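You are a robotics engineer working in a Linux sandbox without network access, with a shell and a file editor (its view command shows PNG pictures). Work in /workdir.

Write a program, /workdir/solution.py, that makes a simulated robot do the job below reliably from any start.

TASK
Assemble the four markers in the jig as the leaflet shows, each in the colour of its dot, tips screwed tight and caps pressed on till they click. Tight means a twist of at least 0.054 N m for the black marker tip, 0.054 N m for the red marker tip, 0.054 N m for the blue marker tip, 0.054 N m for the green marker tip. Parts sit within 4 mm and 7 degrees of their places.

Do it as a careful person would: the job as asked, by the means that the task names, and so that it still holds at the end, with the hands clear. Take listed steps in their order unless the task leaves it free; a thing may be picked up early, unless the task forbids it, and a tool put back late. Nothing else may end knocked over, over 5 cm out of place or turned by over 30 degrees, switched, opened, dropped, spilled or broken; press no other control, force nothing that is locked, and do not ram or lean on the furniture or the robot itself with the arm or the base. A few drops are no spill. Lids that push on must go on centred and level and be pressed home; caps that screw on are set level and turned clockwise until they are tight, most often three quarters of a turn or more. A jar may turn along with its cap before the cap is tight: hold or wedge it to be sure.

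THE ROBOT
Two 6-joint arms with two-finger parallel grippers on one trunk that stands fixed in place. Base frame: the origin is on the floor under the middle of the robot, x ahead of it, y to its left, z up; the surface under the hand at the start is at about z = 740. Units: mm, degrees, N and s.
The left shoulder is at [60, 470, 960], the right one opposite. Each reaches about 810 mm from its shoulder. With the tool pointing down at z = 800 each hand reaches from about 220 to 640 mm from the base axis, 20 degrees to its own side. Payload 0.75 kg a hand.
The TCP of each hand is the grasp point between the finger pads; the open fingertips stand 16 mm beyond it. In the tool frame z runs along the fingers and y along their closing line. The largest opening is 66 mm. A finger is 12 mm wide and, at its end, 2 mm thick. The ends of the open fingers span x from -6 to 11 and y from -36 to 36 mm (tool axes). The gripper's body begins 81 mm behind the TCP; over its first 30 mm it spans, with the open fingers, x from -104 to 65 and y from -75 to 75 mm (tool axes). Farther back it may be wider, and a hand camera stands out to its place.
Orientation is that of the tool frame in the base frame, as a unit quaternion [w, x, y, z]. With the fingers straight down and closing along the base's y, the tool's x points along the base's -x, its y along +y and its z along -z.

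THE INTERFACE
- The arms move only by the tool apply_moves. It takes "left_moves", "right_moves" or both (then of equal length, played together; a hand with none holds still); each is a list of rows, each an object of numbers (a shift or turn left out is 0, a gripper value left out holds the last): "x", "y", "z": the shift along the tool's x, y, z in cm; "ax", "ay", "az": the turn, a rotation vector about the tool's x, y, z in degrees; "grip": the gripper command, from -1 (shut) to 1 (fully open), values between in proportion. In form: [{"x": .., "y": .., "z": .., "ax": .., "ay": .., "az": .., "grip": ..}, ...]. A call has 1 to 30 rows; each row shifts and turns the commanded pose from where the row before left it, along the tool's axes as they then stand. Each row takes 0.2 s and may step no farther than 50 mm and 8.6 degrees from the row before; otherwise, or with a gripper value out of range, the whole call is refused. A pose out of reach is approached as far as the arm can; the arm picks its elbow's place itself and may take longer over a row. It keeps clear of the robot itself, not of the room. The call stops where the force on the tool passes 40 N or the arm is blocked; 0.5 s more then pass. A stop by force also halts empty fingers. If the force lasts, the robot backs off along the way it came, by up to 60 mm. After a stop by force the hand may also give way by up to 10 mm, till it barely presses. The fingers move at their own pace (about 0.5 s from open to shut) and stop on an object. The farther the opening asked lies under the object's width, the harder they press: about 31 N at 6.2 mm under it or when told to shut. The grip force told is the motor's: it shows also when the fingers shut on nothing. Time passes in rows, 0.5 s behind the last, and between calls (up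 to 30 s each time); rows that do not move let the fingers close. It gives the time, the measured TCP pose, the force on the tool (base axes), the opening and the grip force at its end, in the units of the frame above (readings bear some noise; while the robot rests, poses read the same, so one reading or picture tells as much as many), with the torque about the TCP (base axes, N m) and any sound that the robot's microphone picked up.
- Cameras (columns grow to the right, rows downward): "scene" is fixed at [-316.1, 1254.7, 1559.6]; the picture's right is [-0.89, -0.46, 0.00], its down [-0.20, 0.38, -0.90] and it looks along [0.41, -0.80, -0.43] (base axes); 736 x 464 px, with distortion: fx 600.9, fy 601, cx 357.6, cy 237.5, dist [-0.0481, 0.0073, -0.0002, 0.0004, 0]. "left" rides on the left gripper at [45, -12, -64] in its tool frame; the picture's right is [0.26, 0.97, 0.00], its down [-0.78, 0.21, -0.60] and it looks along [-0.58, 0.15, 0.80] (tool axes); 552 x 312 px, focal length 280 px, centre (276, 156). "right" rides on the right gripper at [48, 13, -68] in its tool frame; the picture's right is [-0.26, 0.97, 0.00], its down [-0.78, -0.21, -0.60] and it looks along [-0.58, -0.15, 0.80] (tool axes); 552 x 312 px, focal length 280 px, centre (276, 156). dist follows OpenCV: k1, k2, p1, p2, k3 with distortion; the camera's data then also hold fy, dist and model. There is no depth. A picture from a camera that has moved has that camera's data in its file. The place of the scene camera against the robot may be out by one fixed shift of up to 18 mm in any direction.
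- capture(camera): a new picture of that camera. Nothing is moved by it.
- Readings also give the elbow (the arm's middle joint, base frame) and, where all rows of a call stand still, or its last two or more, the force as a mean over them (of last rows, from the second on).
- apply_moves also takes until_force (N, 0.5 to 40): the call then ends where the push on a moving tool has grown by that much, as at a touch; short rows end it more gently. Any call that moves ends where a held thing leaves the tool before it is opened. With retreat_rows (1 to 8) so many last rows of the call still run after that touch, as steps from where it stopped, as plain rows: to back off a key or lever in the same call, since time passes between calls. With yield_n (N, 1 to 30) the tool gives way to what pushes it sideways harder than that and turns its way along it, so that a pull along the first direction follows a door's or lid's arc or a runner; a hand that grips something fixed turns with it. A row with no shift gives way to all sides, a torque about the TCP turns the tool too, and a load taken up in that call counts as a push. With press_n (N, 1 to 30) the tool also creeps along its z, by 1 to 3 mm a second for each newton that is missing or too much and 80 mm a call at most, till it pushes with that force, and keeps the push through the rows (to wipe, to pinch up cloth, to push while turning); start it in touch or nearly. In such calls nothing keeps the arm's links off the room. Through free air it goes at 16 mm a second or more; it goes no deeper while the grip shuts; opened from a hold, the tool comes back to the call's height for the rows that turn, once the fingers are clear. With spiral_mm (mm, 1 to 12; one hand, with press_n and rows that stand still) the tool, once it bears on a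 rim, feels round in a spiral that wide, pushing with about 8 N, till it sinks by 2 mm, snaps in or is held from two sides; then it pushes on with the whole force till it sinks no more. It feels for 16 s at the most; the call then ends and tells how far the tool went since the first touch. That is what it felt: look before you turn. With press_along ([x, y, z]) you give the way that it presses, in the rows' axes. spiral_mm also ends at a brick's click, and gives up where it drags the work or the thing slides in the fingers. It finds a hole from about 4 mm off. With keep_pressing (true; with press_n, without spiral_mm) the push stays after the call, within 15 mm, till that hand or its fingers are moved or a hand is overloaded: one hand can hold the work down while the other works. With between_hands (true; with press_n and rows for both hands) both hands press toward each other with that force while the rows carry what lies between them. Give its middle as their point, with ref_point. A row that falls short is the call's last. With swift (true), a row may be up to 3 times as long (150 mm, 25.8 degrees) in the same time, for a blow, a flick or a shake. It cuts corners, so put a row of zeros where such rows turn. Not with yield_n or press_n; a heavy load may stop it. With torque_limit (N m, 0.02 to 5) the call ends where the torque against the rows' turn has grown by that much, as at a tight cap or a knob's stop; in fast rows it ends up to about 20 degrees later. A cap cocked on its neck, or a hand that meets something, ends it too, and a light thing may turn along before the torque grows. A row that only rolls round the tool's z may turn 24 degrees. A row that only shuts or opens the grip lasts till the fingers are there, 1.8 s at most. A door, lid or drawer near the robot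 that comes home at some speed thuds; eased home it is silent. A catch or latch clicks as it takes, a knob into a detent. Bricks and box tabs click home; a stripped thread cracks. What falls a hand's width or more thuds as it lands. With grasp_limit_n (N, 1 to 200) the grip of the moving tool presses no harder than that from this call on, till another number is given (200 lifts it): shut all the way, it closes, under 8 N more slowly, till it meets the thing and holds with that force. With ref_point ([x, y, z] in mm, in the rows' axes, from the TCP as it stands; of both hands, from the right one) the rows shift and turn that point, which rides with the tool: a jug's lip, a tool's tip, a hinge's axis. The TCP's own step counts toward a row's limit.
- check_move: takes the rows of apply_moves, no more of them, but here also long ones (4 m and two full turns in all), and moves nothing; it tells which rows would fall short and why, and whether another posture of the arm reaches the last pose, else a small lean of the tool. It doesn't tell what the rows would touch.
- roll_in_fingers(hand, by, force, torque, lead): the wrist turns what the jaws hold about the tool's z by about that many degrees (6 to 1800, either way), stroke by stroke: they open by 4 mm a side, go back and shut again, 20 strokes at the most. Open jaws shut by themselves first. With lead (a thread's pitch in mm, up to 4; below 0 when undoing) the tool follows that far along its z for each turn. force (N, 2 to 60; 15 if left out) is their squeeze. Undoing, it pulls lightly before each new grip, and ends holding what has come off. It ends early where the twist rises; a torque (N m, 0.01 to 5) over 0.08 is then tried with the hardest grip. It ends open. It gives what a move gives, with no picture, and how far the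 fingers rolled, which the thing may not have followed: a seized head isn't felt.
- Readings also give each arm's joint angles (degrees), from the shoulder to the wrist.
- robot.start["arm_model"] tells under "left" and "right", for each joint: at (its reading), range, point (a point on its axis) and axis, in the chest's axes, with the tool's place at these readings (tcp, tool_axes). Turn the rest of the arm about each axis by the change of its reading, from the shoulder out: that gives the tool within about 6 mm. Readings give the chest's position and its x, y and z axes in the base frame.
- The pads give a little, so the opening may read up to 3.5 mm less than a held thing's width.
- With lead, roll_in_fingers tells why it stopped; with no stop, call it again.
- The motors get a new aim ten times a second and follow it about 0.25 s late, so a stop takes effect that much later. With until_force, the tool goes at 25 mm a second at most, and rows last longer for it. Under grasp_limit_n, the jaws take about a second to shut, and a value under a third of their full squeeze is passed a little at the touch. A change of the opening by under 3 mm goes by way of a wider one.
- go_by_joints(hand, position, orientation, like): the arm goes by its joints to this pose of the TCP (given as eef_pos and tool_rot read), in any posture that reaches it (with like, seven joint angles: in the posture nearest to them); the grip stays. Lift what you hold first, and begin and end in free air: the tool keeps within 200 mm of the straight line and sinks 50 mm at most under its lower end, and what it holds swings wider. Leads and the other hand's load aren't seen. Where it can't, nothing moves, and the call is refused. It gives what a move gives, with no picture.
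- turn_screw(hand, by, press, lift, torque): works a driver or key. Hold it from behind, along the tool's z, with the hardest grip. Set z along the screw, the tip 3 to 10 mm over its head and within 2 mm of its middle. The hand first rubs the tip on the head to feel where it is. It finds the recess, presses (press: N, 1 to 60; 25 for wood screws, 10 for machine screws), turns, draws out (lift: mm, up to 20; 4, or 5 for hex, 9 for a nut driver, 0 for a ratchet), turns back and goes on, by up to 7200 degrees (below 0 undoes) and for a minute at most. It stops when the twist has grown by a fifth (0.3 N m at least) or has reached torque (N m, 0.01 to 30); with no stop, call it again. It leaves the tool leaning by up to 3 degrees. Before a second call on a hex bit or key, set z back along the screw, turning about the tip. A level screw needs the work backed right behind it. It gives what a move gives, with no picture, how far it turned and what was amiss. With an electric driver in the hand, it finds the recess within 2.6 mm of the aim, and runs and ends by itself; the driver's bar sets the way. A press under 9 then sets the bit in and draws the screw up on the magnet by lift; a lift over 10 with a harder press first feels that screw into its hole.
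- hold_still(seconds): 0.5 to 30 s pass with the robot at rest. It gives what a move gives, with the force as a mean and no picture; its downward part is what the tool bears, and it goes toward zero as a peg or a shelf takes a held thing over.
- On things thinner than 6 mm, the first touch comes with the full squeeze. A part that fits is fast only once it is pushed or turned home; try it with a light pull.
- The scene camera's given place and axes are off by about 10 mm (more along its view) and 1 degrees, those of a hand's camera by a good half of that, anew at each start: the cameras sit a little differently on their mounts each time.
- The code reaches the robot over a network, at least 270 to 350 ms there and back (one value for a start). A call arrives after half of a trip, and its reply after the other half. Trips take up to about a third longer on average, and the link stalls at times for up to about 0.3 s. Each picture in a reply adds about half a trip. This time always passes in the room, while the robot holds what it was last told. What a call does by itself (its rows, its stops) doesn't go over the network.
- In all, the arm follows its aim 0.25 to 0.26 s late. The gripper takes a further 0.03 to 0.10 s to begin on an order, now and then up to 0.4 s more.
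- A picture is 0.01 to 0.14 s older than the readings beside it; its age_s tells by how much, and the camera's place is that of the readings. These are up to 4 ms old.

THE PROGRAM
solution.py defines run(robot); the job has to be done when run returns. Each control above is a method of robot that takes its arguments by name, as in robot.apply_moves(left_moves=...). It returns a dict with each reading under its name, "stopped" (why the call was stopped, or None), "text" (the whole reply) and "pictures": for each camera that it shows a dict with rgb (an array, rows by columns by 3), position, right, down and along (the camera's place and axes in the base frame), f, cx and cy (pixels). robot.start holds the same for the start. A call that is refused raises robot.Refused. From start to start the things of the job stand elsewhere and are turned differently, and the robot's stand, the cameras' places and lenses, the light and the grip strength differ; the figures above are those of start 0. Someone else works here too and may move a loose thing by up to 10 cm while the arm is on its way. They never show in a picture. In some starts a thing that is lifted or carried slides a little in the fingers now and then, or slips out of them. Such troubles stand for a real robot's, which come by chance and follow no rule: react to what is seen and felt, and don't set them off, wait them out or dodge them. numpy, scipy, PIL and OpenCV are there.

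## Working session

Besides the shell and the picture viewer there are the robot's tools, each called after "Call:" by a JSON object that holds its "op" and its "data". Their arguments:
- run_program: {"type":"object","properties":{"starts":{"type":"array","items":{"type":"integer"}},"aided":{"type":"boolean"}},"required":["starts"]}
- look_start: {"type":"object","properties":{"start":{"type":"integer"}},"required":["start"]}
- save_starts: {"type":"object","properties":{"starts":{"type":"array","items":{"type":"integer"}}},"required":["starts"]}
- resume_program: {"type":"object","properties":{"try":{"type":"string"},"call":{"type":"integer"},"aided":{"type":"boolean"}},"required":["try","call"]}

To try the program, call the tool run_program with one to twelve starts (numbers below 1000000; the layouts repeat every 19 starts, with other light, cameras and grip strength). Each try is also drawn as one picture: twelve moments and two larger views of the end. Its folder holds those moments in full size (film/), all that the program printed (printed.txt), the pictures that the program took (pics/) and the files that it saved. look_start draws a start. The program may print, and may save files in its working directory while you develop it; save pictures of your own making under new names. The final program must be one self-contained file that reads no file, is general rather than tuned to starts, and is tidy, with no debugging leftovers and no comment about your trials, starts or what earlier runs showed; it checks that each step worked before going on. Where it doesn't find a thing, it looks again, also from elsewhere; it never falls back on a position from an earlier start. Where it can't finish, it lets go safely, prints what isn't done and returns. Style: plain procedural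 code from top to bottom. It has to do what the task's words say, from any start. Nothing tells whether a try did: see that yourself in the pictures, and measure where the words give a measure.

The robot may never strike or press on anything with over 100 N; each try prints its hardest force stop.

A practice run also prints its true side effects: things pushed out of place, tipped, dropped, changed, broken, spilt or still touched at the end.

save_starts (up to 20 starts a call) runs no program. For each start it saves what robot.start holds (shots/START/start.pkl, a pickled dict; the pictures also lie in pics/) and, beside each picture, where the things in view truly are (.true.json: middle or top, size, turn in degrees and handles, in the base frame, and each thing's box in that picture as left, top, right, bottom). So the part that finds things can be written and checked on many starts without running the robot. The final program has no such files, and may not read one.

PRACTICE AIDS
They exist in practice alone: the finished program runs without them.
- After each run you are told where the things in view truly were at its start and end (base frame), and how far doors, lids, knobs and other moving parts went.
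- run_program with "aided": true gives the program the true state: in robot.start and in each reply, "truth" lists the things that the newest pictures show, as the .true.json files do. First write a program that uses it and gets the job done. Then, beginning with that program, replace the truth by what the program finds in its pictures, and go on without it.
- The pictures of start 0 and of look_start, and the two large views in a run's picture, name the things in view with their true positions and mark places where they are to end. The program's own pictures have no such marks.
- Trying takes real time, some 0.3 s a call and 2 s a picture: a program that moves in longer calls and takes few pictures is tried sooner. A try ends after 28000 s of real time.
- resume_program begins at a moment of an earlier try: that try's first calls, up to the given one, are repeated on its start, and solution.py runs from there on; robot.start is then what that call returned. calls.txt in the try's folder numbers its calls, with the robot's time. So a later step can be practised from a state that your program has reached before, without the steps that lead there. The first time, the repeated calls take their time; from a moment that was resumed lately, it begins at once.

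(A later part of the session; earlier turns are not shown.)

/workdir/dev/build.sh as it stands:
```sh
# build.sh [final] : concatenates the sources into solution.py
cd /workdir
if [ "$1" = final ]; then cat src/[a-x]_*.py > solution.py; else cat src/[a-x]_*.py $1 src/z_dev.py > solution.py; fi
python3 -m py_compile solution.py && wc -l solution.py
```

Call:
{"op": "run_program", "data": {"starts": [107,110,111,112,113,114,115,116,117,118,119,120], "aided": true}}

```text
start 107: the program ran to its end; ended at 1407 s after 698 calls; force stops 0; side effects: none; picture: runs/032_start107/film.png
truly, at the start (base frame, mm): marker jig middle [450.0, -40.0, 761.0], turned -90.0 degrees; black band barrel middle [538.0, 420.0, 779.0], turned -152.0 degrees; black ink core middle [497.0, 265.0, 789.0], turned -91.0 degrees; red band barrel middle [341.0, 127.0, 779.0], turned -88.0 degrees; red ink core middle [496.0, 161.0, 789.0], turned -91.0 degrees; blue band barrel middle [620.0, 112.0, 779.0], turned 58.0 degrees; blue ink core middle [497.0, 317.0, 789.0], turned -91.0 degrees; green band barrel middle [274.0, 243.0, 779.0], turned -170.0 degrees; green ink core middle [496.0, 213.0, 789.0], turned -91.0 degrees; black marker tip middle [680.0, -399.0, 766.0], turned -38.0 degrees; black marker cap middle [578.0, -178.0, 760.0], turned 128.0 degrees; red marker tip middle [557.0, -25.0, 766.0], turned 86.0 degrees; red marker cap middle [352.0, -299.0, 760.0], turned 148.0 degrees; blue marker tip middle [694.0, -277.0, 766.0], turned 119.0 degrees; blue marker cap middle [286.0, -383.0, 760.0], turned -1.0 degrees; green marker tip middle [347.0, 63.0, 766.0], turned 121.0 degrees
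truly, at the end (base frame, mm): marker jig middle [450.0, -40.0, 761.0], turned -90.0 degrees; black band barrel middle [450.0, 72.0, 795.0], turned 18.0 degrees; red band barrel middle [450.0, -2.0, 795.0], turned 129.0 degrees; blue band barrel middle [450.0, -78.0, 795.0], turned -135.0 degrees; green band barrel middle [450.0, -153.0, 795.0], turned -3.0 degrees; black marker tip middle [450.0, 72.0, 860.0], turned 71.0 degrees; black marker cap middle [450.0, 72.0, 875.0], turned -171.0 degrees; red marker tip middle [450.0, -2.0, 860.0], turned 168.0 degrees; red marker cap middle [450.0, -2.0, 875.0], turned 178.0 degrees; blue marker tip middle [450.0, -78.0, 860.0], turned 134.0 degrees; blue marker cap middle [450.0, -78.0, 875.0], turned 29.0 degrees; green marker tip middle [450.0, -153.0, 860.0], turned 125.0 degrees; green marker cap middle [450.0, -153.0, 875.0], turned 120.0 degrees; tip rack middle [450.0, -345.0, 749.0], turned -90.0 degrees; barrel rack middle [464.0, 240.0, 749.0], turned -90.0 degrees

start 110: the program ran to its end; ended at 1400 s after 700 calls; force stops 0; side effects: none; picture: runs/032_start110/film.png
truly, at the start (base frame, mm): marker jig middle [450.0, -40.0, 761.0], turned -90.0 degrees; black band barrel middle [349.0, 214.0, 779.0], turned 85.0 degrees; black ink core middle [466.0, 289.0, 789.0], turned -90.0 degrees; red band barrel middle [603.0, 320.0, 779.0], turned -18.0 degrees; red ink core middle [467.0, 185.0, 789.0], turned -90.0 degrees; blue band barrel middle [550.0, 380.0, 779.0], turned -69.0 degrees; blue ink core middle [466.0, 341.0, 789.0], turned -90.0 degrees; green band barrel middle [279.0, 21.0, 779.0], turned -102.0 degrees; green ink core middle [467.0, 237.0, 789.0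], turned -90.0 degrees; black marker tip middle [365.0, -444.0, 766.0], turned 17.0 degrees; black marker cap middle [299.0, -152.0, 760.0], turned 177.0 degrees; red marker tip middle [652.0, -197.0, 766.0], turned 127.0 degrees; red marker cap middle [566.0, -540.0, 760.0], turned 146.0 degrees; blue marker tip middle [557.0, -235.0, 766.0], turned -85.0 degrees; blue marker cap middle [536.0, 18.0, 760.0], turned 131.0 degrees; green marker tip middle [317.0, -371.0, 766.0], turned -168.0 degrees
truly, at the end (base frame, mm): marker jig middle [450.0, -40.0, 761.0], turned -90.0 degrees; black band barrel middle [450.0, 73.0, 795.0], turned -73.0 degrees; red band barrel middle [450.0, -3.0, 795.0], turned 144.0 degrees; blue band barrel middle [450.0, -78.0, 795.0], turned 87.0 degrees; green band barrel middle [450.0, -152.0, 795.0], turned 57.0 degrees; black marker tip middle [450.0, 73.0, 860.0], turned 99.0 degrees; black marker cap middle [450.0, 73.0, 875.0], turned -152.0 degrees; red marker tip middle [450.0, -3.0, 860.0], turned 170.0 degrees; red marker cap middle [450.0, -3.0, 875.0], turned -168.0 degrees; blue marker tip middle [450.0, -78.0, 860.0], turned -51.0 degrees; blue marker cap middle [450.0, -78.0, 875.0], turned 100.0 degrees; green marker tip middle [450.0, -152.0, 860.0], turned -146.0 degrees; green marker cap middle [450.0, -152.0, 875.0], turned 161.0 degrees; tip rack middle [450.0, -345.0, 749.0], turned -90.0 degrees; barrel rack middle [435.0, 264.0, 749.0], turned -89.0 degrees

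start 111: the program ran to its end; ended at 1311 s after 651 calls; force stops 0; side effects: none; picture: runs/032_start111/film.png
truly, at the start (base frame, mm): marker jig middle [410.0, -59.0, 761.0], turned -157.0 degrees; black band barrel middle [392.0, 358.0, 779.0], turned -76.0 degrees; black ink core middle [572.0, 207.0, 789.0], turned -94.0 degrees; red band barrel middle [288.0, 202.0, 779.0], turned -32.0 degrees; red ink core middle [564.0, 103.0, 789.0], turned -94.0 degrees; blue band barrel middle [285.0, 142.0, 779.0], turned -156.0 degrees; blue ink core middle [576.0, 259.0, 789.0], turned -94.0 degrees; green band barrel middle [452.0, 347.0, 779.0], turned 12.0 degrees; green ink core middle [568.0, 155.0, 789.0], turned -94.0 degrees; black marker tip middle [309.0, -403.0, 766.0], turned -94.0 degrees; black marker cap middle [305.0, -243.0, 760.0], turned 42.0 degrees; red marker tip middle [399.0, -537.0, 766.0], turned -142.0 degrees; red marker cap middle [483.0, -231.0, 760.0], turned 31.0 degrees; blue marker tip middle [422.0, -244.0, 766.0], turned 101.0 degrees; blue marker cap middle [387.0, -610.0, 760.0], turned 85.0 degrees; green marker tip middle [547.0, -254.0, 766.0], turned -59.0 degrees
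truly, at the end (base frame, mm): marker jig middle [410.0, -59.0, 761.0], turned -157.0 degrees; black band barrel middle [513.0, -14.0, 795.0], turned 75.0 degrees; black ink core middle [514.0, -13.0, 803.0], turned 134.0 degrees; red band barrel middle [444.0, -45.0, 795.0], turned 163.0 degrees; red ink core middle [444.0, -44.0, 803.0], turned 116.0 degrees; blue band barrel middle [376.0, -74.0, 795.0], turned 31.0 degrees; blue ink core middle [375.0, -73.0, 803.0], turned 55.0 degrees; green band barrel middle [307.0, -104.0, 795.0], turned 149.0 degrees; green ink core middle [307.0, -104.0, 803.0], turned 56.0 degrees; black marker tip middle [513.0, -14.0, 860.0], turned -19.0 degrees; black marker cap middle [513.0, -14.0, 875.0], turned 12.0 degrees; red marker tip middle [444.0, -45.0, 860.0], turned -108.0 degrees; red marker cap middle [444.0, -45.0, 875.0], turned 67.0 degrees; blue marker tip middle [376.0, -74.0, 860.0], turned 137.0 degrees; blue marker cap middle [376.0, -74.0, 875.0], turned 161.0 degrees; green marker tip middle [307.0, -104.0, 860.0], turned -29.0 degrees

start 112: the program ran to its end; ended at 1159 s after 584 calls; force stops 0; side effects: none; picture: runs/032_start112/film.png
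truly, at the start (base frame, mm): marker jig middle [400.0, 10.0, 761.0], turned -90.0 degrees; black band barrel middle [548.0, 133.0, 779.0], turned 132.0 degrees; black ink core middle [510.0, 361.0, 789.0], turned -73.0 degrees; red band barrel middle [584.0, 273.0, 779.0], turned -51.0 degrees; red ink core middle [540.0, 262.0, 789.0], turned -73.0 degrees; blue band barrel middle [490.0, 33.0, 779.0], turned 179.0 degrees; blue ink core middle [494.0, 411.0, 789.0], turned -73.0 degrees; green band barrel middle [340.0, 216.0, 779.0], turned 117.0 degrees; green ink core middle [525.0, 312.0, 789.0], turned -73.0 degrees; black marker tip middle [533.0, -329.0, 766.0], turned -79.0 degrees; black marker cap middle [327.0, -146.0, 760.0], turned 99.0 degrees; red marker tip middle [493.0, -159.0, 766.0], turned -160.0 degrees; red marker cap middle [566.0, -451.0, 760.0], turned 114.0 degrees; blue marker tip middle [500.0, -280.0, 766.0], turned 45.0 degrees; blue marker cap middle [509.0, -66.0, 760.0], turned 123.0 degrees; green marker tip middle [510.0, -18.0, 766.0], turned -150.0 degrees
truly, at the end (base frame, mm): marker jig middle [400.0, 10.0, 761.0], turned -90.0 degrees; black band barrel middle [400.0, 122.0, 795.0], turned -54.0 degrees; red band barrel middle [400.0, 48.0, 795.0], turned 107.0 degrees; blue band barrel middle [400.0, -28.0, 795.0], turned 3.0 degrees; green band barrel middle [400.0, -103.0, 795.0], turned -50.0 degrees; black marker tip middle [400.0, 122.0, 860.0], turned -26.0 degrees; black marker cap middle [400.0, 122.0, 875.0], turned 98.0 degrees; red marker tip middle [400.0, 48.0, 860.0], turned -132.0 degrees; red marker cap middle [400.0, 48.0, 875.0], turned 172.0 degrees; blue marker tip middle [400.0, -28.0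, 860.0], turned 136.0 degrees; blue marker cap middle [400.0, -28.0, 875.0], turned 137.0 degrees; green marker tip middle [400.0, -103.0, 860.0], turned -170.0 degrees; green marker cap middle [400.0, -103.0, 875.0], turned -23.0 degrees; tip rack middle [400.0, -295.0, 749.0], turned -90.0 degrees; barrel rack middle [487.0, 328.0, 749.0], turned -73.0 degrees

start 113: the program ran to its end; ended at 1309 s after 658 calls; force stops 0; side effects: none; picture: runs/032_start113/film.png
truly, at the start (base frame, mm): marker jig middle [450.0, -40.0, 761.0], turned -90.0 degrees; black band barrel middle [560.0, 122.0, 779.0], turned 113.0 degrees; black ink core middle [403.0, 299.0, 789.0], turned -105.0 degrees; red band barrel middle [368.0, 153.0, 779.0], turned 27.0 degrees; red ink core middle [375.0, 199.0, 789.0], turned -105.0 degrees; blue band barrel middle [659.0, 364.0, 779.0], turned -28.0 degrees; blue ink core middle [416.0, 349.0, 789.0], turned -105.0 degrees; green band barrel middle [587.0, -32.0, 779.0], turned -153.0 degrees; green ink core middle [389.0, 249.0, 789.0], turned -105.0 degrees; black marker tip middle [304.0, -232.0, 766.0], turned -136.0 degrees; black marker cap middle [294.0, -306.0, 760.0], turned 100.0 degrees; red marker tip middle [337.0, 12.0, 766.0], turned -160.0 degrees; red marker cap middle [347.0, -465.0, 760.0], turned -69.0 degrees; blue marker tip middle [628.0, -378.0, 766.0], turned -28.0 degrees; blue marker cap middle [677.0, -483.0, 760.0], turned -140.0 degrees; green marker tip middle [673.0, -336.0, 766.0], turned 127.0 degrees
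truly, at the end (base frame, mm): marker jig middle [450.0, -40.0, 761.0], turned -90.0 degrees; black band barrel middle [449.0, 72.0, 795.0], turned -83.0 degrees; red band barrel middle [450.0, -3.0, 795.0], turned -69.0 degrees; blue band barrel middle [450.0, -77.0, 795.0], turned 132.0 degrees; green band barrel middle [450.0, -152.0, 795.0], turned 47.0 degrees; black marker tip middle [449.0, 72.0, 860.0], turned -82.0 degrees; black marker cap middle [449.0, 72.0, 875.0], turned 161.0 degrees; red marker tip middle [450.0, -3.0, 860.0], turned -136.0 degrees; red marker cap middle [450.0, -3.0, 875.0], turned 4.0 degrees; blue marker tip middle [450.0, -77.0, 860.0], turned 44.0 degrees; blue marker cap middle [450.0, -77.0, 875.0], turned -93.0 degrees; green marker tip middle [450.0, -152.0, 860.0], turned 157.0 degrees; green marker cap middle [450.0, -152.0, 875.0], turned 36.0 degrees; barrel rack middle [365.0, 284.0, 749.0], turned -105.0 degrees; tip rack middle [450.0, -345.0, 749.0], turned -90.0 degrees

start 114: the program ran to its end; ended at 1353 s after 652 calls; force stops 0; side effects: none; picture: runs/032_start114/film.png
truly, at the start (base frame, mm): marker jig middle [450.0, -90.0, 761.0], turned -90.0 degrees; black band barrel middle [356.0, -70.0, 779.0], turned 86.0 degrees; black ink core middle [484.0, 281.0, 789.0], turned -86.0 degrees; red band barrel middle [382.0, 86.0, 779.0], turned 1.0 degrees; red ink core middle [492.0, 178.0, 789.0], turned -86.0 degrees; blue band barrel middle [279.0, 263.0, 779.0], turned 127.0 degrees; blue ink core middle [480.0, 333.0, 789.0], turned -86.0 degrees; green band barrel middle [264.0, -3.0, 779.0], turned 76.0 degrees; green ink core middle [488.0, 229.0, 789.0], turned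 -86.0 degrees; black marker tip middle [565.0, -388.0, 766.0], turned 168.0 degrees; black marker cap middle [692.0, -356.0, 760.0], turned 82.0 degrees; red marker tip middle [473.0, -611.0, 766.0], turned -5.0 degrees; red marker cap middle [281.0, -102.0, 760.0], turned 175.0 degrees; blue marker tip middle [358.0, -489.0, 766.0], turned -109.0 degrees; blue marker cap middle [619.0, -388.0, 760.0], turned -121.0 degrees; green marker tip middle [544.0, -294.0, 766.0], turned 41.0 degrees
truly, at the end (base frame, mm): marker jig middle [450.0, -90.0, 761.0], turned -90.0 degrees; black band barrel middle [450.0, 23.0, 795.0], turned -60.0 degrees; red band barrel middle [450.0, -52.0, 795.0], turned -113.0 degrees; red ink core middle [450.0, -52.0, 803.0], turned 173.0 degrees; blue band barrel middle [450.0, -128.0, 795.0], turned -36.0 degrees; green band barrel middle [450.0, -202.0, 795.0], turned -99.0 degrees; black marker tip middle [450.0, 23.0, 860.0], turned -143.0 degrees; black marker cap middle [450.0, 23.0, 875.0], turned 113.0 degrees; red marker tip middle [450.0, -52.0, 860.0], turned 133.0 degrees; red marker cap middle [450.0, -52.0, 875.0], turned 159.0 degrees; blue marker tip middle [450.0, -128.0, 860.0], turned -16.0 degrees; blue marker cap middle [450.0, -128.0, 875.0], turned -91.0 degrees; green marker tip middle [450.0, -202.0, 860.0], turned 90.0 degrees; green marker cap middle [450.0, -202.0, 875.0], turned 152.0 degrees; tip rack middle [450.0, -395.0, 749.0], turned -90.0 degrees; barrel rack middle [456.0, 254.0, 749.0], turned -86.0 degrees

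start 115: the program ran to its end; ended at 1403 s after 663 calls; force stops 0; side effects: none; picture: runs/032_start115/film.png
truly, at the start (base frame, mm): marker jig middle [450.0, 60.0, 761.0], turned -90.0 degrees; black band barrel middle [313.0, 74.0, 779.0], turned -101.0 degrees; black ink core middle [500.0, 403.0, 789.0], turned -92.0 degrees; red band barrel middle [573.0, 210.0, 779.0], turned -141.0 degrees; red ink core middle [496.0, 299.0, 789.0], turned -92.0 degrees; blue band barrel middle [380.0, 567.0, 779.0], turned 114.0 degrees; blue ink core middle [502.0, 455.0, 789.0], turned -92.0 degrees; green band barrel middle [297.0, 364.0, 779.0], turned -132.0 degrees; green ink core middle [498.0, 351.0, 789.0], turned -92.0 degrees; black marker tip middle [570.0, -435.0, 766.0], turned -149.0 degrees; black marker cap middle [362.0, -231.0, 760.0], turned 99.0 degrees; red marker tip middle [374.0, -26.0, 766.0], turned 52.0 degrees; red marker cap middle [501.0, -411.0, 760.0], turned -131.0 degrees; blue marker tip middle [347.0, -123.0, 766.0], turned 39.0 degrees; blue marker cap middle [585.0, -349.0, 760.0], turned -34.0 degrees; green marker tip middle [319.0, 27.0, 766.0], turned 69.0 degrees
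truly, at the end (base frame, mm): marker jig middle [450.0, 60.0, 761.0], turned -90.0 degrees; black band barrel middle [450.0, 173.0, 795.0], turned 110.0 degrees; red band barrel middle [450.0, 97.0, 795.0], turned 45.0 degrees; blue band barrel middle [450.0, 22.0, 795.0], turned -91.0 degrees; green band barrel middle [450.0, -53.0, 795.0], turned 85.0 degrees; black marker tip middle [450.0, 173.0, 860.0], turned -43.0 degrees; black marker cap middle [450.0, 173.0, 875.0], turned 158.0 degrees; red marker tip middle [450.0, 97.0, 860.0], turned -49.0 degrees; red marker cap middle [450.0, 97.0, 875.0], turned -57.0 degrees; blue marker tip middle [450.0, 22.0, 860.0], turned 69.0 degrees; blue marker cap middle [450.0, 22.0, 875.0], turned -3.0 degrees; green marker tip middle [450.0, -53.0, 860.0], turned 103.0 degrees; green marker cap middle [450.0, -53.0, 875.0], turned -117.0 degrees; barrel rack middle [465.0, 379.0, 749.0], turned -92.0 degrees; tip rack middle [450.0, -245.0, 749.0], turned -90.0 degrees

start 116: the program ran to its end; ended at 1331 s after 683 calls; force stops 0; side effects: none; picture: runs/032_start116/film.png
truly, at the start (base frame, mm): marker jig middle [443.0, 121.0, 761.0], turned 12.0 degrees; black band barrel middle [644.0, 319.0, 779.0], turned -119.0 degrees; black ink core middle [450.0, 359.0, 789.0], turned -88.0 degrees; red band barrel middle [655.0, 179.0, 779.0], turned -6.0 degrees; red ink core middle [453.0, 256.0, 789.0], turned -88.0 degrees; blue band barrel middle [649.0, 479.0, 779.0], turned 54.0 degrees; blue ink core middle [448.0, 411.0, 789.0], turned -88.0 degrees; green band barrel middle [544.0, 322.0, 779.0], turned -136.0 degrees; green ink core middle [452.0, 308.0, 789.0],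 turned -88.0 degrees; black marker tip middle [587.0, -421.0, 766.0], turned 28.0 degrees; black marker cap middle [607.0, -30.0, 760.0], turned -56.0 degrees; red marker tip middle [713.0, -304.0, 766.0], turned -172.0 degrees; red marker cap middle [344.0, -125.0, 760.0], turned 161.0 degrees; blue marker tip middle [332.0, -288.0, 766.0], turned -146.0 degrees; blue marker cap middle [469.0, 12.0, 760.0], turned -36.0 degrees; green marker tip middle [625.0, -243.0, 766.0], turned -151.0 degrees
truly, at the end (base frame, mm): marker jig middle [443.0, 121.0, 761.0], turned 12.0 degrees; black band barrel middle [334.0, 97.0, 795.0], turned 49.0 degrees; red band barrel middle [407.0, 113.0, 795.0], turned 178.0 degrees; blue band barrel middle [480.0, 129.0, 795.0], turned -93.0 degrees; green band barrel middle [553.0, 145.0, 795.0], turned -20.0 degrees; black marker tip middle [334.0, 97.0, 860.0], turned 122.0 degrees; black marker cap middle [334.0, 97.0, 875.0], turned -41.0 degrees; red marker tip middle [407.0, 113.0, 860.0], turned -108.0 degrees; red marker cap middle [407.0, 113.0, 875.0], turned 177.0 degrees; blue marker tip middle [480.0, 129.0, 860.0], turned -43.0 degrees; blue marker cap middle [480.0, 129.0, 875.0], turned -52.0 degrees; green marker tip middle [553.0, 145.0, 860.0], turned -127.0 degrees; green marker cap middle [553.0, 145.0, 875.0], turned -123.0 degrees; barrel rack middle [417.0, 333.0, 749.0], turned -88.0 degrees; tip rack middle [500.0, -245.0, 749.0], turned -90.0 degrees

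start 117: the program ran to its end; ended at 1329 s after 669 calls; force stops 0; side effects: none; picture: runs/032_start117/film.png
truly, at the start (base frame, mm): marker jig middle [450.0, 10.0, 761.0], turned -90.0 degrees; black band barrel middle [591.0, 342.0, 779.0], turned 47.0 degrees; black ink core middle [433.0, 349.0, 789.0], turned -94.0 degrees; red band barrel middle [476.0, 374.0, 779.0], turned -110.0 degrees; red ink core middle [427.0, 245.0, 789.0], turned -94.0 degrees; blue band barrel middle [348.0, 178.0, 779.0], turned 29.0 degrees; blue ink core middle [436.0, 401.0, 789.0], turned -94.0 degrees; green band barrel middle [581.0, 281.0, 779.0], turned -43.0 degrees; green ink core middle [430.0, 297.0, 789.0], turned -94.0 degrees; black marker tip middle [551.0, -379.0, 766.0], turned 30.0 degrees; black marker cap middle [536.0, 37.0, 760.0], turned 141.0 degrees; red marker tip middle [283.0, -275.0, 766.0], turned 48.0 degrees; red marker cap middle [509.0, -425.0, 760.0], turned -19.0 degrees; blue marker tip middle [300.0, -326.0, 766.0], turned 117.0 degrees; blue marker cap middle [286.0, -216.0, 760.0], turned -20.0 degrees; green marker tip middle [350.0, -170.0, 766.0], turned 40.0 degrees
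truly, at the end (base frame, mm): marker jig middle [450.0, 10.0, 761.0], turned -90.0 degrees; black band barrel middle [450.0, 122.0, 795.0], turned -169.0 degrees; red band barrel middle [450.0, 48.0, 795.0], turned 60.0 degrees; blue band barrel middle [451.0, -28.0, 795.0], turned -119.0 degrees; green band barrel middle [450.0, -102.0, 795.0], turned 104.0 degrees; black marker tip middle [450.0, 122.0, 860.0], turned 163.0 degrees; black marker cap middle [450.0, 122.0, 875.0], turned 113.0 degrees; red marker tip middle [450.0, 48.0, 860.0], turned -114.0 degrees; red marker cap middle [450.0, 48.0, 875.0], turned 85.0 degrees; blue marker tip middle [451.0, -28.0, 860.0], turned 132.0 degrees; blue marker cap middle [451.0, -28.0, 875.0], turned -21.0 degrees; green marker tip middle [450.0, -102.0, 860.0], turned 39.0 degrees; green marker cap middle [450.0, -102.0, 875.0], turned 59.0 degrees; barrel rack middle [398.0, 326.0, 749.0], turned -93.0 degrees; tip rack middle [450.0, -295.0, 749.0], turned -90.0 degrees

start 118: the program ran to its end; ended at 1497 s after 724 calls; force stops 0; side effects: none; picture: runs/032_start118/film.png
truly, at the start (base frame, mm): marker jig middle [507.0, 83.0, 761.0], turned 111.0 degrees; black band barrel middle [619.0, 359.0, 779.0], turned -19.0 degrees; black ink core middle [506.0, 418.0, 789.0], turned -90.0 degrees; red band barrel middle [593.0, 434.0, 779.0], turned -86.0 degrees; red ink core middle [506.0, 314.0, 789.0], turned -90.0 degrees; blue band barrel middle [345.0, 341.0, 779.0], turned -32.0 degrees; blue ink core middle [506.0, 470.0, 789.0], turned -90.0 degrees; green band barrel middle [651.0, 433.0, 779.0], turned 38.0 degrees; green ink core middle [506.0, 366.0, 789.0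], turned -90.0 degrees; black marker tip middle [644.0, -333.0, 766.0], turned 87.0 degrees; black marker cap middle [639.0, -30.0, 760.0], turned -53.0 degrees; red marker tip middle [657.0, -386.0, 766.0], turned -86.0 degrees; red marker cap middle [662.0, -170.0, 760.0], turned -55.0 degrees; blue marker tip middle [358.0, -50.0, 766.0], turned -130.0 degrees; blue marker cap middle [327.0, -222.0, 760.0], turned -177.0 degrees; green marker tip middle [348.0, 64.0, 766.0], turned 64.0 degrees
truly, at the end (base frame, mm): marker jig middle [507.0, 83.0, 761.0], turned 111.0 degrees; black band barrel middle [548.0, -22.0, 795.0], turned 168.0 degrees; red band barrel middle [521.0, 48.0, 795.0], turned 79.0 degrees; blue band barrel middle [493.0, 117.0, 795.0], turned 144.0 degrees; green band barrel middle [467.0, 188.0, 795.0], turned -160.0 degrees; black marker tip middle [548.0, -22.0, 860.0], turned 156.0 degrees; black marker cap middle [548.0, -22.0, 875.0], turned 37.0 degrees; red marker tip middle [521.0, 48.0, 860.0], turned 3.0 degrees; red marker cap middle [521.0, 48.0, 875.0], turned -39.0 degrees; blue marker tip middle [493.0, 118.0, 860.0], turned -105.0 degrees; blue marker cap middle [493.0, 118.0, 875.0], turned -148.0 degrees; green marker tip middle [467.0, 188.0, 860.0], turned 106.0 degrees; green marker cap middle [467.0, 188.0, 875.0], turned -92.0 degrees; barrel rack middle [473.0, 392.0, 749.0], turned -90.0 degrees; tip rack middle [500.0, -245.0, 749.0], turned -90.0 degrees

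start 119: the program ran to its end; ended at 1491 s after 743 calls; force stops 0; side effects: none; picture: runs/032_start119/film.png
truly, at the start (base frame, mm): marker jig middle [500.0, 10.0, 761.0], turned -90.0 degrees; black band barrel middle [571.0, 270.0, 779.0], turned -170.0 degrees; black ink core middle [409.0, 260.0, 789.0], turned -93.0 degrees; red band barrel middle [556.0, 496.0, 779.0], turned 16.0 degrees; red ink core middle [403.0, 156.0, 789.0], turned -93.0 degrees; blue band barrel middle [588.0, 378.0, 779.0], turned -158.0 degrees; blue ink core middle [412.0, 312.0, 789.0], turned -93.0 degrees; green band barrel middle [556.0, 451.0, 779.0], turned 79.0 degrees; green ink core middle [406.0, 208.0, 789.0], turned -93.0 degrees; black marker tip middle [683.0, -333.0, 766.0], turned -72.0 degrees; black marker cap middle [380.0, -183.0, 760.0], turned 20.0 degrees; red marker tip middle [401.0, -234.0, 766.0], turned -146.0 degrees; red marker cap middle [378.0, -111.0, 760.0], turned 126.0 degrees; blue marker tip middle [645.0, -417.0, 766.0], turned -82.0 degrees; blue marker cap middle [618.0, -101.0, 760.0], turned -36.0 degrees; green marker tip middle [416.0, 18.0, 766.0], turned -63.0 degrees
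truly, at the end (base frame, mm): marker jig middle [500.0, 10.0, 761.0], turned -90.0 degrees; black band barrel middle [500.0, 123.0, 795.0], turned 10.0 degrees; red band barrel middle [500.0, 48.0, 795.0], turned -143.0 degrees; blue band barrel middle [500.0, -27.0, 795.0], turned 11.0 degrees; green band barrel middle [500.0, -103.0, 795.0], turned -153.0 degrees; black marker tip middle [500.0, 123.0, 860.0], turned 17.0 degrees; black marker cap middle [500.0, 123.0, 875.0], turned 48.0 degrees; red marker tip middle [500.0, 48.0, 860.0], turned -20.0 degrees; red marker cap middle [500.0, 48.0, 875.0], turned 142.0 degrees; blue marker tip middle [500.0, -27.0, 860.0], turned -23.0 degrees; blue marker cap middle [500.0, -27.0, 875.0], turned -22.0 degrees; green marker tip middle [500.0, -103.0, 860.0], turned -55.0 degrees; green marker cap middle [500.0, -103.0, 875.0], turned 1.0 degrees; barrel rack middle [374.0, 238.0, 749.0], turned -93.0 degrees; tip rack middle [500.0, -295.0, 749.0], turned -90.0 degrees

start 120: the program ran to its end; ended at 1359 s after 671 calls; force stops 0; side effects: none; picture: runs/032_start120/film.png
truly, at the start (base frame, mm): marker jig middle [450.0, -40.0, 761.0], turned -90.0 degrees; black band barrel middle [434.0, 383.0, 779.0], turned -56.0 degrees; black ink core middle [566.0, 299.0, 789.0], turned -92.0 degrees; red band barrel middle [411.0, 164.0, 779.0], turned -76.0 degrees; red ink core middle [562.0, 195.0, 789.0], turned -92.0 degrees; blue band barrel middle [333.0, 262.0, 779.0], turned 22.0 degrees; blue ink core middle [568.0, 351.0, 789.0], turned -92.0 degrees; green band barrel middle [562.0, -67.0, 779.0], turned 75.0 degrees; green ink core middle [564.0, 247.0, 789.0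], turned -92.0 degrees; black marker tip middle [545.0, -248.0, 766.0], turned -172.0 degrees; black marker cap middle [709.0, -297.0, 760.0], turned -91.0 degrees; red marker tip middle [337.0, -536.0, 766.0], turned -21.0 degrees; red marker cap middle [348.0, -236.0, 760.0], turned -94.0 degrees; blue marker tip middle [309.0, -373.0, 766.0], turned -73.0 degrees; blue marker cap middle [542.0, -14.0, 760.0], turned 11.0 degrees; green marker tip middle [324.0, -67.0, 766.0], turned -116.0 degrees
truly, at the end (base frame, mm): marker jig middle [450.0, -40.0, 761.0], turned -90.0 degrees; black band barrel middle [450.0, 73.0, 795.0], turned 108.0 degrees; red band barrel middle [450.0, -3.0, 795.0], turned 131.0 degrees; blue band barrel middle [450.0, -78.0, 795.0], turned 165.0 degrees; green band barrel middle [450.0, -152.0, 795.0], turned -100.0 degrees; black marker tip middle [450.0, 73.0, 860.0], turned -108.0 degrees; black marker cap middle [450.0, 73.0, 875.0], turned -46.0 degrees; red marker tip middle [450.0, -3.0, 860.0], turned 37.0 degrees; red marker cap middle [450.0, -3.0, 875.0], turned -79.0 degrees; blue marker tip middle [450.0, -78.0, 860.0], turned -36.0 degrees; blue marker cap middle [450.0, -78.0, 875.0], turned -50.0 degrees; green marker tip middle [450.0, -152.0, 860.0], turned -124.0 degrees; green marker cap middle [450.0, -152.0, 875.0], turned -113.0 degrees; tip rack middle [450.0, -345.0, 749.0], turned -90.0 degrees; barrel rack middle [531.0, 275.0, 749.0], turned -91.0 degrees
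```

```bash
cd /workdir; python3 dev/s.py 032 5; python3 dev/t1.py 029,031,032 | head -8
```

```text
032_start107 calls/t 697 1401.5 cpu 44 adv 25 snaps 4 rel 900 900 900 901 misses 0 settle 0.9 minq 0.77 sight black-core@187 
032_start110 calls/t 699 1395.2 cpu 43 adv 23 snaps 4 rel 900 900 900 899 misses 0 settle 1.1 minq 0.65 sight black-core@177 
032_start111 calls/t 650 1305.4 cpu 39 adv 20 snaps 4 rel 900 900 899 900 misses 3 settle 1.1 minq 0.69 sight blue-barrel@197 
       71 166.2 enter left black-barrel <h-45 t25> ([-1.0 1.0 -0.6] [0.5 -0.9 4.2] [0.3 -0.0 4.6]) -> False
032_start112 calls/t 583 1154.4 cpu 37 adv 21 snaps 4 rel 900 899 900 899 misses 0 settle 0.9 minq 0.7 sight black-core@191 
032_start113 calls/t 657 1303.6 cpu 40 adv 23 snaps 4 rel 900 900 900 899 misses 0 settle 0.9 minq 0.77 sight green-core@217 
032_start114 calls/t 651 1348.5 cpu 38 adv 23 snaps 4 rel 899 900 900 900 misses 0 settle 0.9 minq 0.67 sight green-barrel@114 
032_start115 calls/t 662 1398.0 cpu 40 adv 23 snaps 4 rel 900 899 900 900 misses 0 settle 1.0 minq 0.64 sight black-core@202 
032_start116 calls/t 682 1324.9 cpu 41 adv 22 snaps 4 rel 900 901 900 901 misses 1 settle 1.1 minq 0.74 sight red-barrel@84 
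032_start117 calls/t 668 1323.5 cpu 39 adv 23 snaps 4 rel 899 900 899 900 misses 0 settle 1.0 minq 0.69 sight black-core@238 
032_start118 calls/t 723 1492.1 cpu 49 adv 23 snaps 4 rel 900 899 900 900 misses 0 settle 0.9 minq 0.77 sight green-core@206 
032_start119 calls/t 742 1485.4 cpu 46 adv 25 snaps 4 rel 899 900 900 900 misses 3 settle 0.9 minq 0.72 sight black-core@249 
       63 149.5 enter left blue-barrel <h-45 t30> ([-0.2 0.0 6.0] [1.2 0.5 6.7] [0.9 -1.4 4.8]) -> False
032_start120 calls/t 670 1354.2 cpu 40 adv 23 snaps 4 rel 899 900 900 900 misses 1 settle 0.9 minq 0.7 sight black-core@212 
[(899, 16), (900, 63), (901, 4)]
0 [(899, 13), (900, 59), (901, 11)]
1 [(899, 18), (900, 51), (901, 14)]
2 [(899, 17), (900, 56), (901, 10)]
3 [(899, 16), (900, 62), (901, 5)]
4 [(899, 1), (900, 3)]
n wedged [(4, 79), (6, 3), (8, 1)]
wedged felt 0.11765046783625734 0.049731203229309975 342
```

```bash
cd /workdir && sh dev/build.sh final && cp -r src src_final && (python3 -m pyflakes solution.py 2>&1 | head); grep -n "open(\|pickle\|truth\|print(" solution.py; awk 'length>120' solution.py; grep -n "#" solution.py | cut -c1-130; python3 - <<'E'
import ast,re
s=open('/workdir/solution.py').read();t=ast.parse(s)
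names=[n.name for n in t.body if isinstance(n,ast.FunctionDef)]+[x.id for n in t.body if isinstance(n,ast.Assign) for tt in n.targets for x in ast.walk(tt) if isinstance(x,ast.Name)]
print('unused:',[n for n in names if len(re.findall(r'\b'+n+r'\b',s))<2])
E
```

```text
1530 solution.py
python3.13: No module named pyflakes
1518:            print("The jig is nowhere to be seen.")
1520:        print("Stopped early:", trouble)
1530:            print(f"Not done: the {colour} marker's {kind}.")
15:# ---------------------------------------------------------------- the kit
22:# Outlines of the round bodies as (height, radius, paint of the stretch that begins here).
39:# Heights over the table of a part's foot: where it meets its base, is let go and ends up.
43:# How far a tip turns and sinks on its thread, the twist (N m) that makes it tight, and the
44:# sideways push (N) that keeps its barrel from turning along.
47:# How high over its foot a part is held.
50:# Places that tell the kinds apart, as (across, toward the camera, height): in the ink, free of
51:# ink (below it, above it, to either side) and in plain white or grey.
71:SEEN = 0.5  # the share of its outline that has to fit where a thing is expected
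72:FOUND = 0.72  # the evidence that is asked of a part that was searched for
74:# ---------------------------------------------------------------- the robot
78:# A finger's edges as the hand camera sees them; y counts from the inner face of its tip.
82:# The gripper as balls (x, y, z, radius); the y of a finger's ball counts from its inner face.
94:# Each joint's stiffness (N m for a radian), its friction (degrees), and how much it sags and
95:# how much more it rubs for each metre of the hand's lever.
100:# How far off may be: the camera's place and turn on the hand, the joints' zeros, the arm's foot.
102:# Where the left hand looks from, as (x, y, z, heading, tilt); the right one mirrors it.
111:# ---------------------------------------------------------------- geometry and kinematics
192:# ---------------------------------------------------------------- pictures
269:# ---------------------------------------------------------------- finding things
345:# ---------------------------------------------------------------- measuring by edges
489:# ---------------------------------------------------------------- calibration
607:# ---------------------------------------------------------------- room to move
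664:# ---------------------------------------------------------------- moving
789:# ---------------------------------------------------------------- looking around
895:# ---------------------------------------------------------------- planning
1015:# ---------------------------------------------------------------- keeping track
1184:# ---------------------------------------------------------------- handling
unused: []
```

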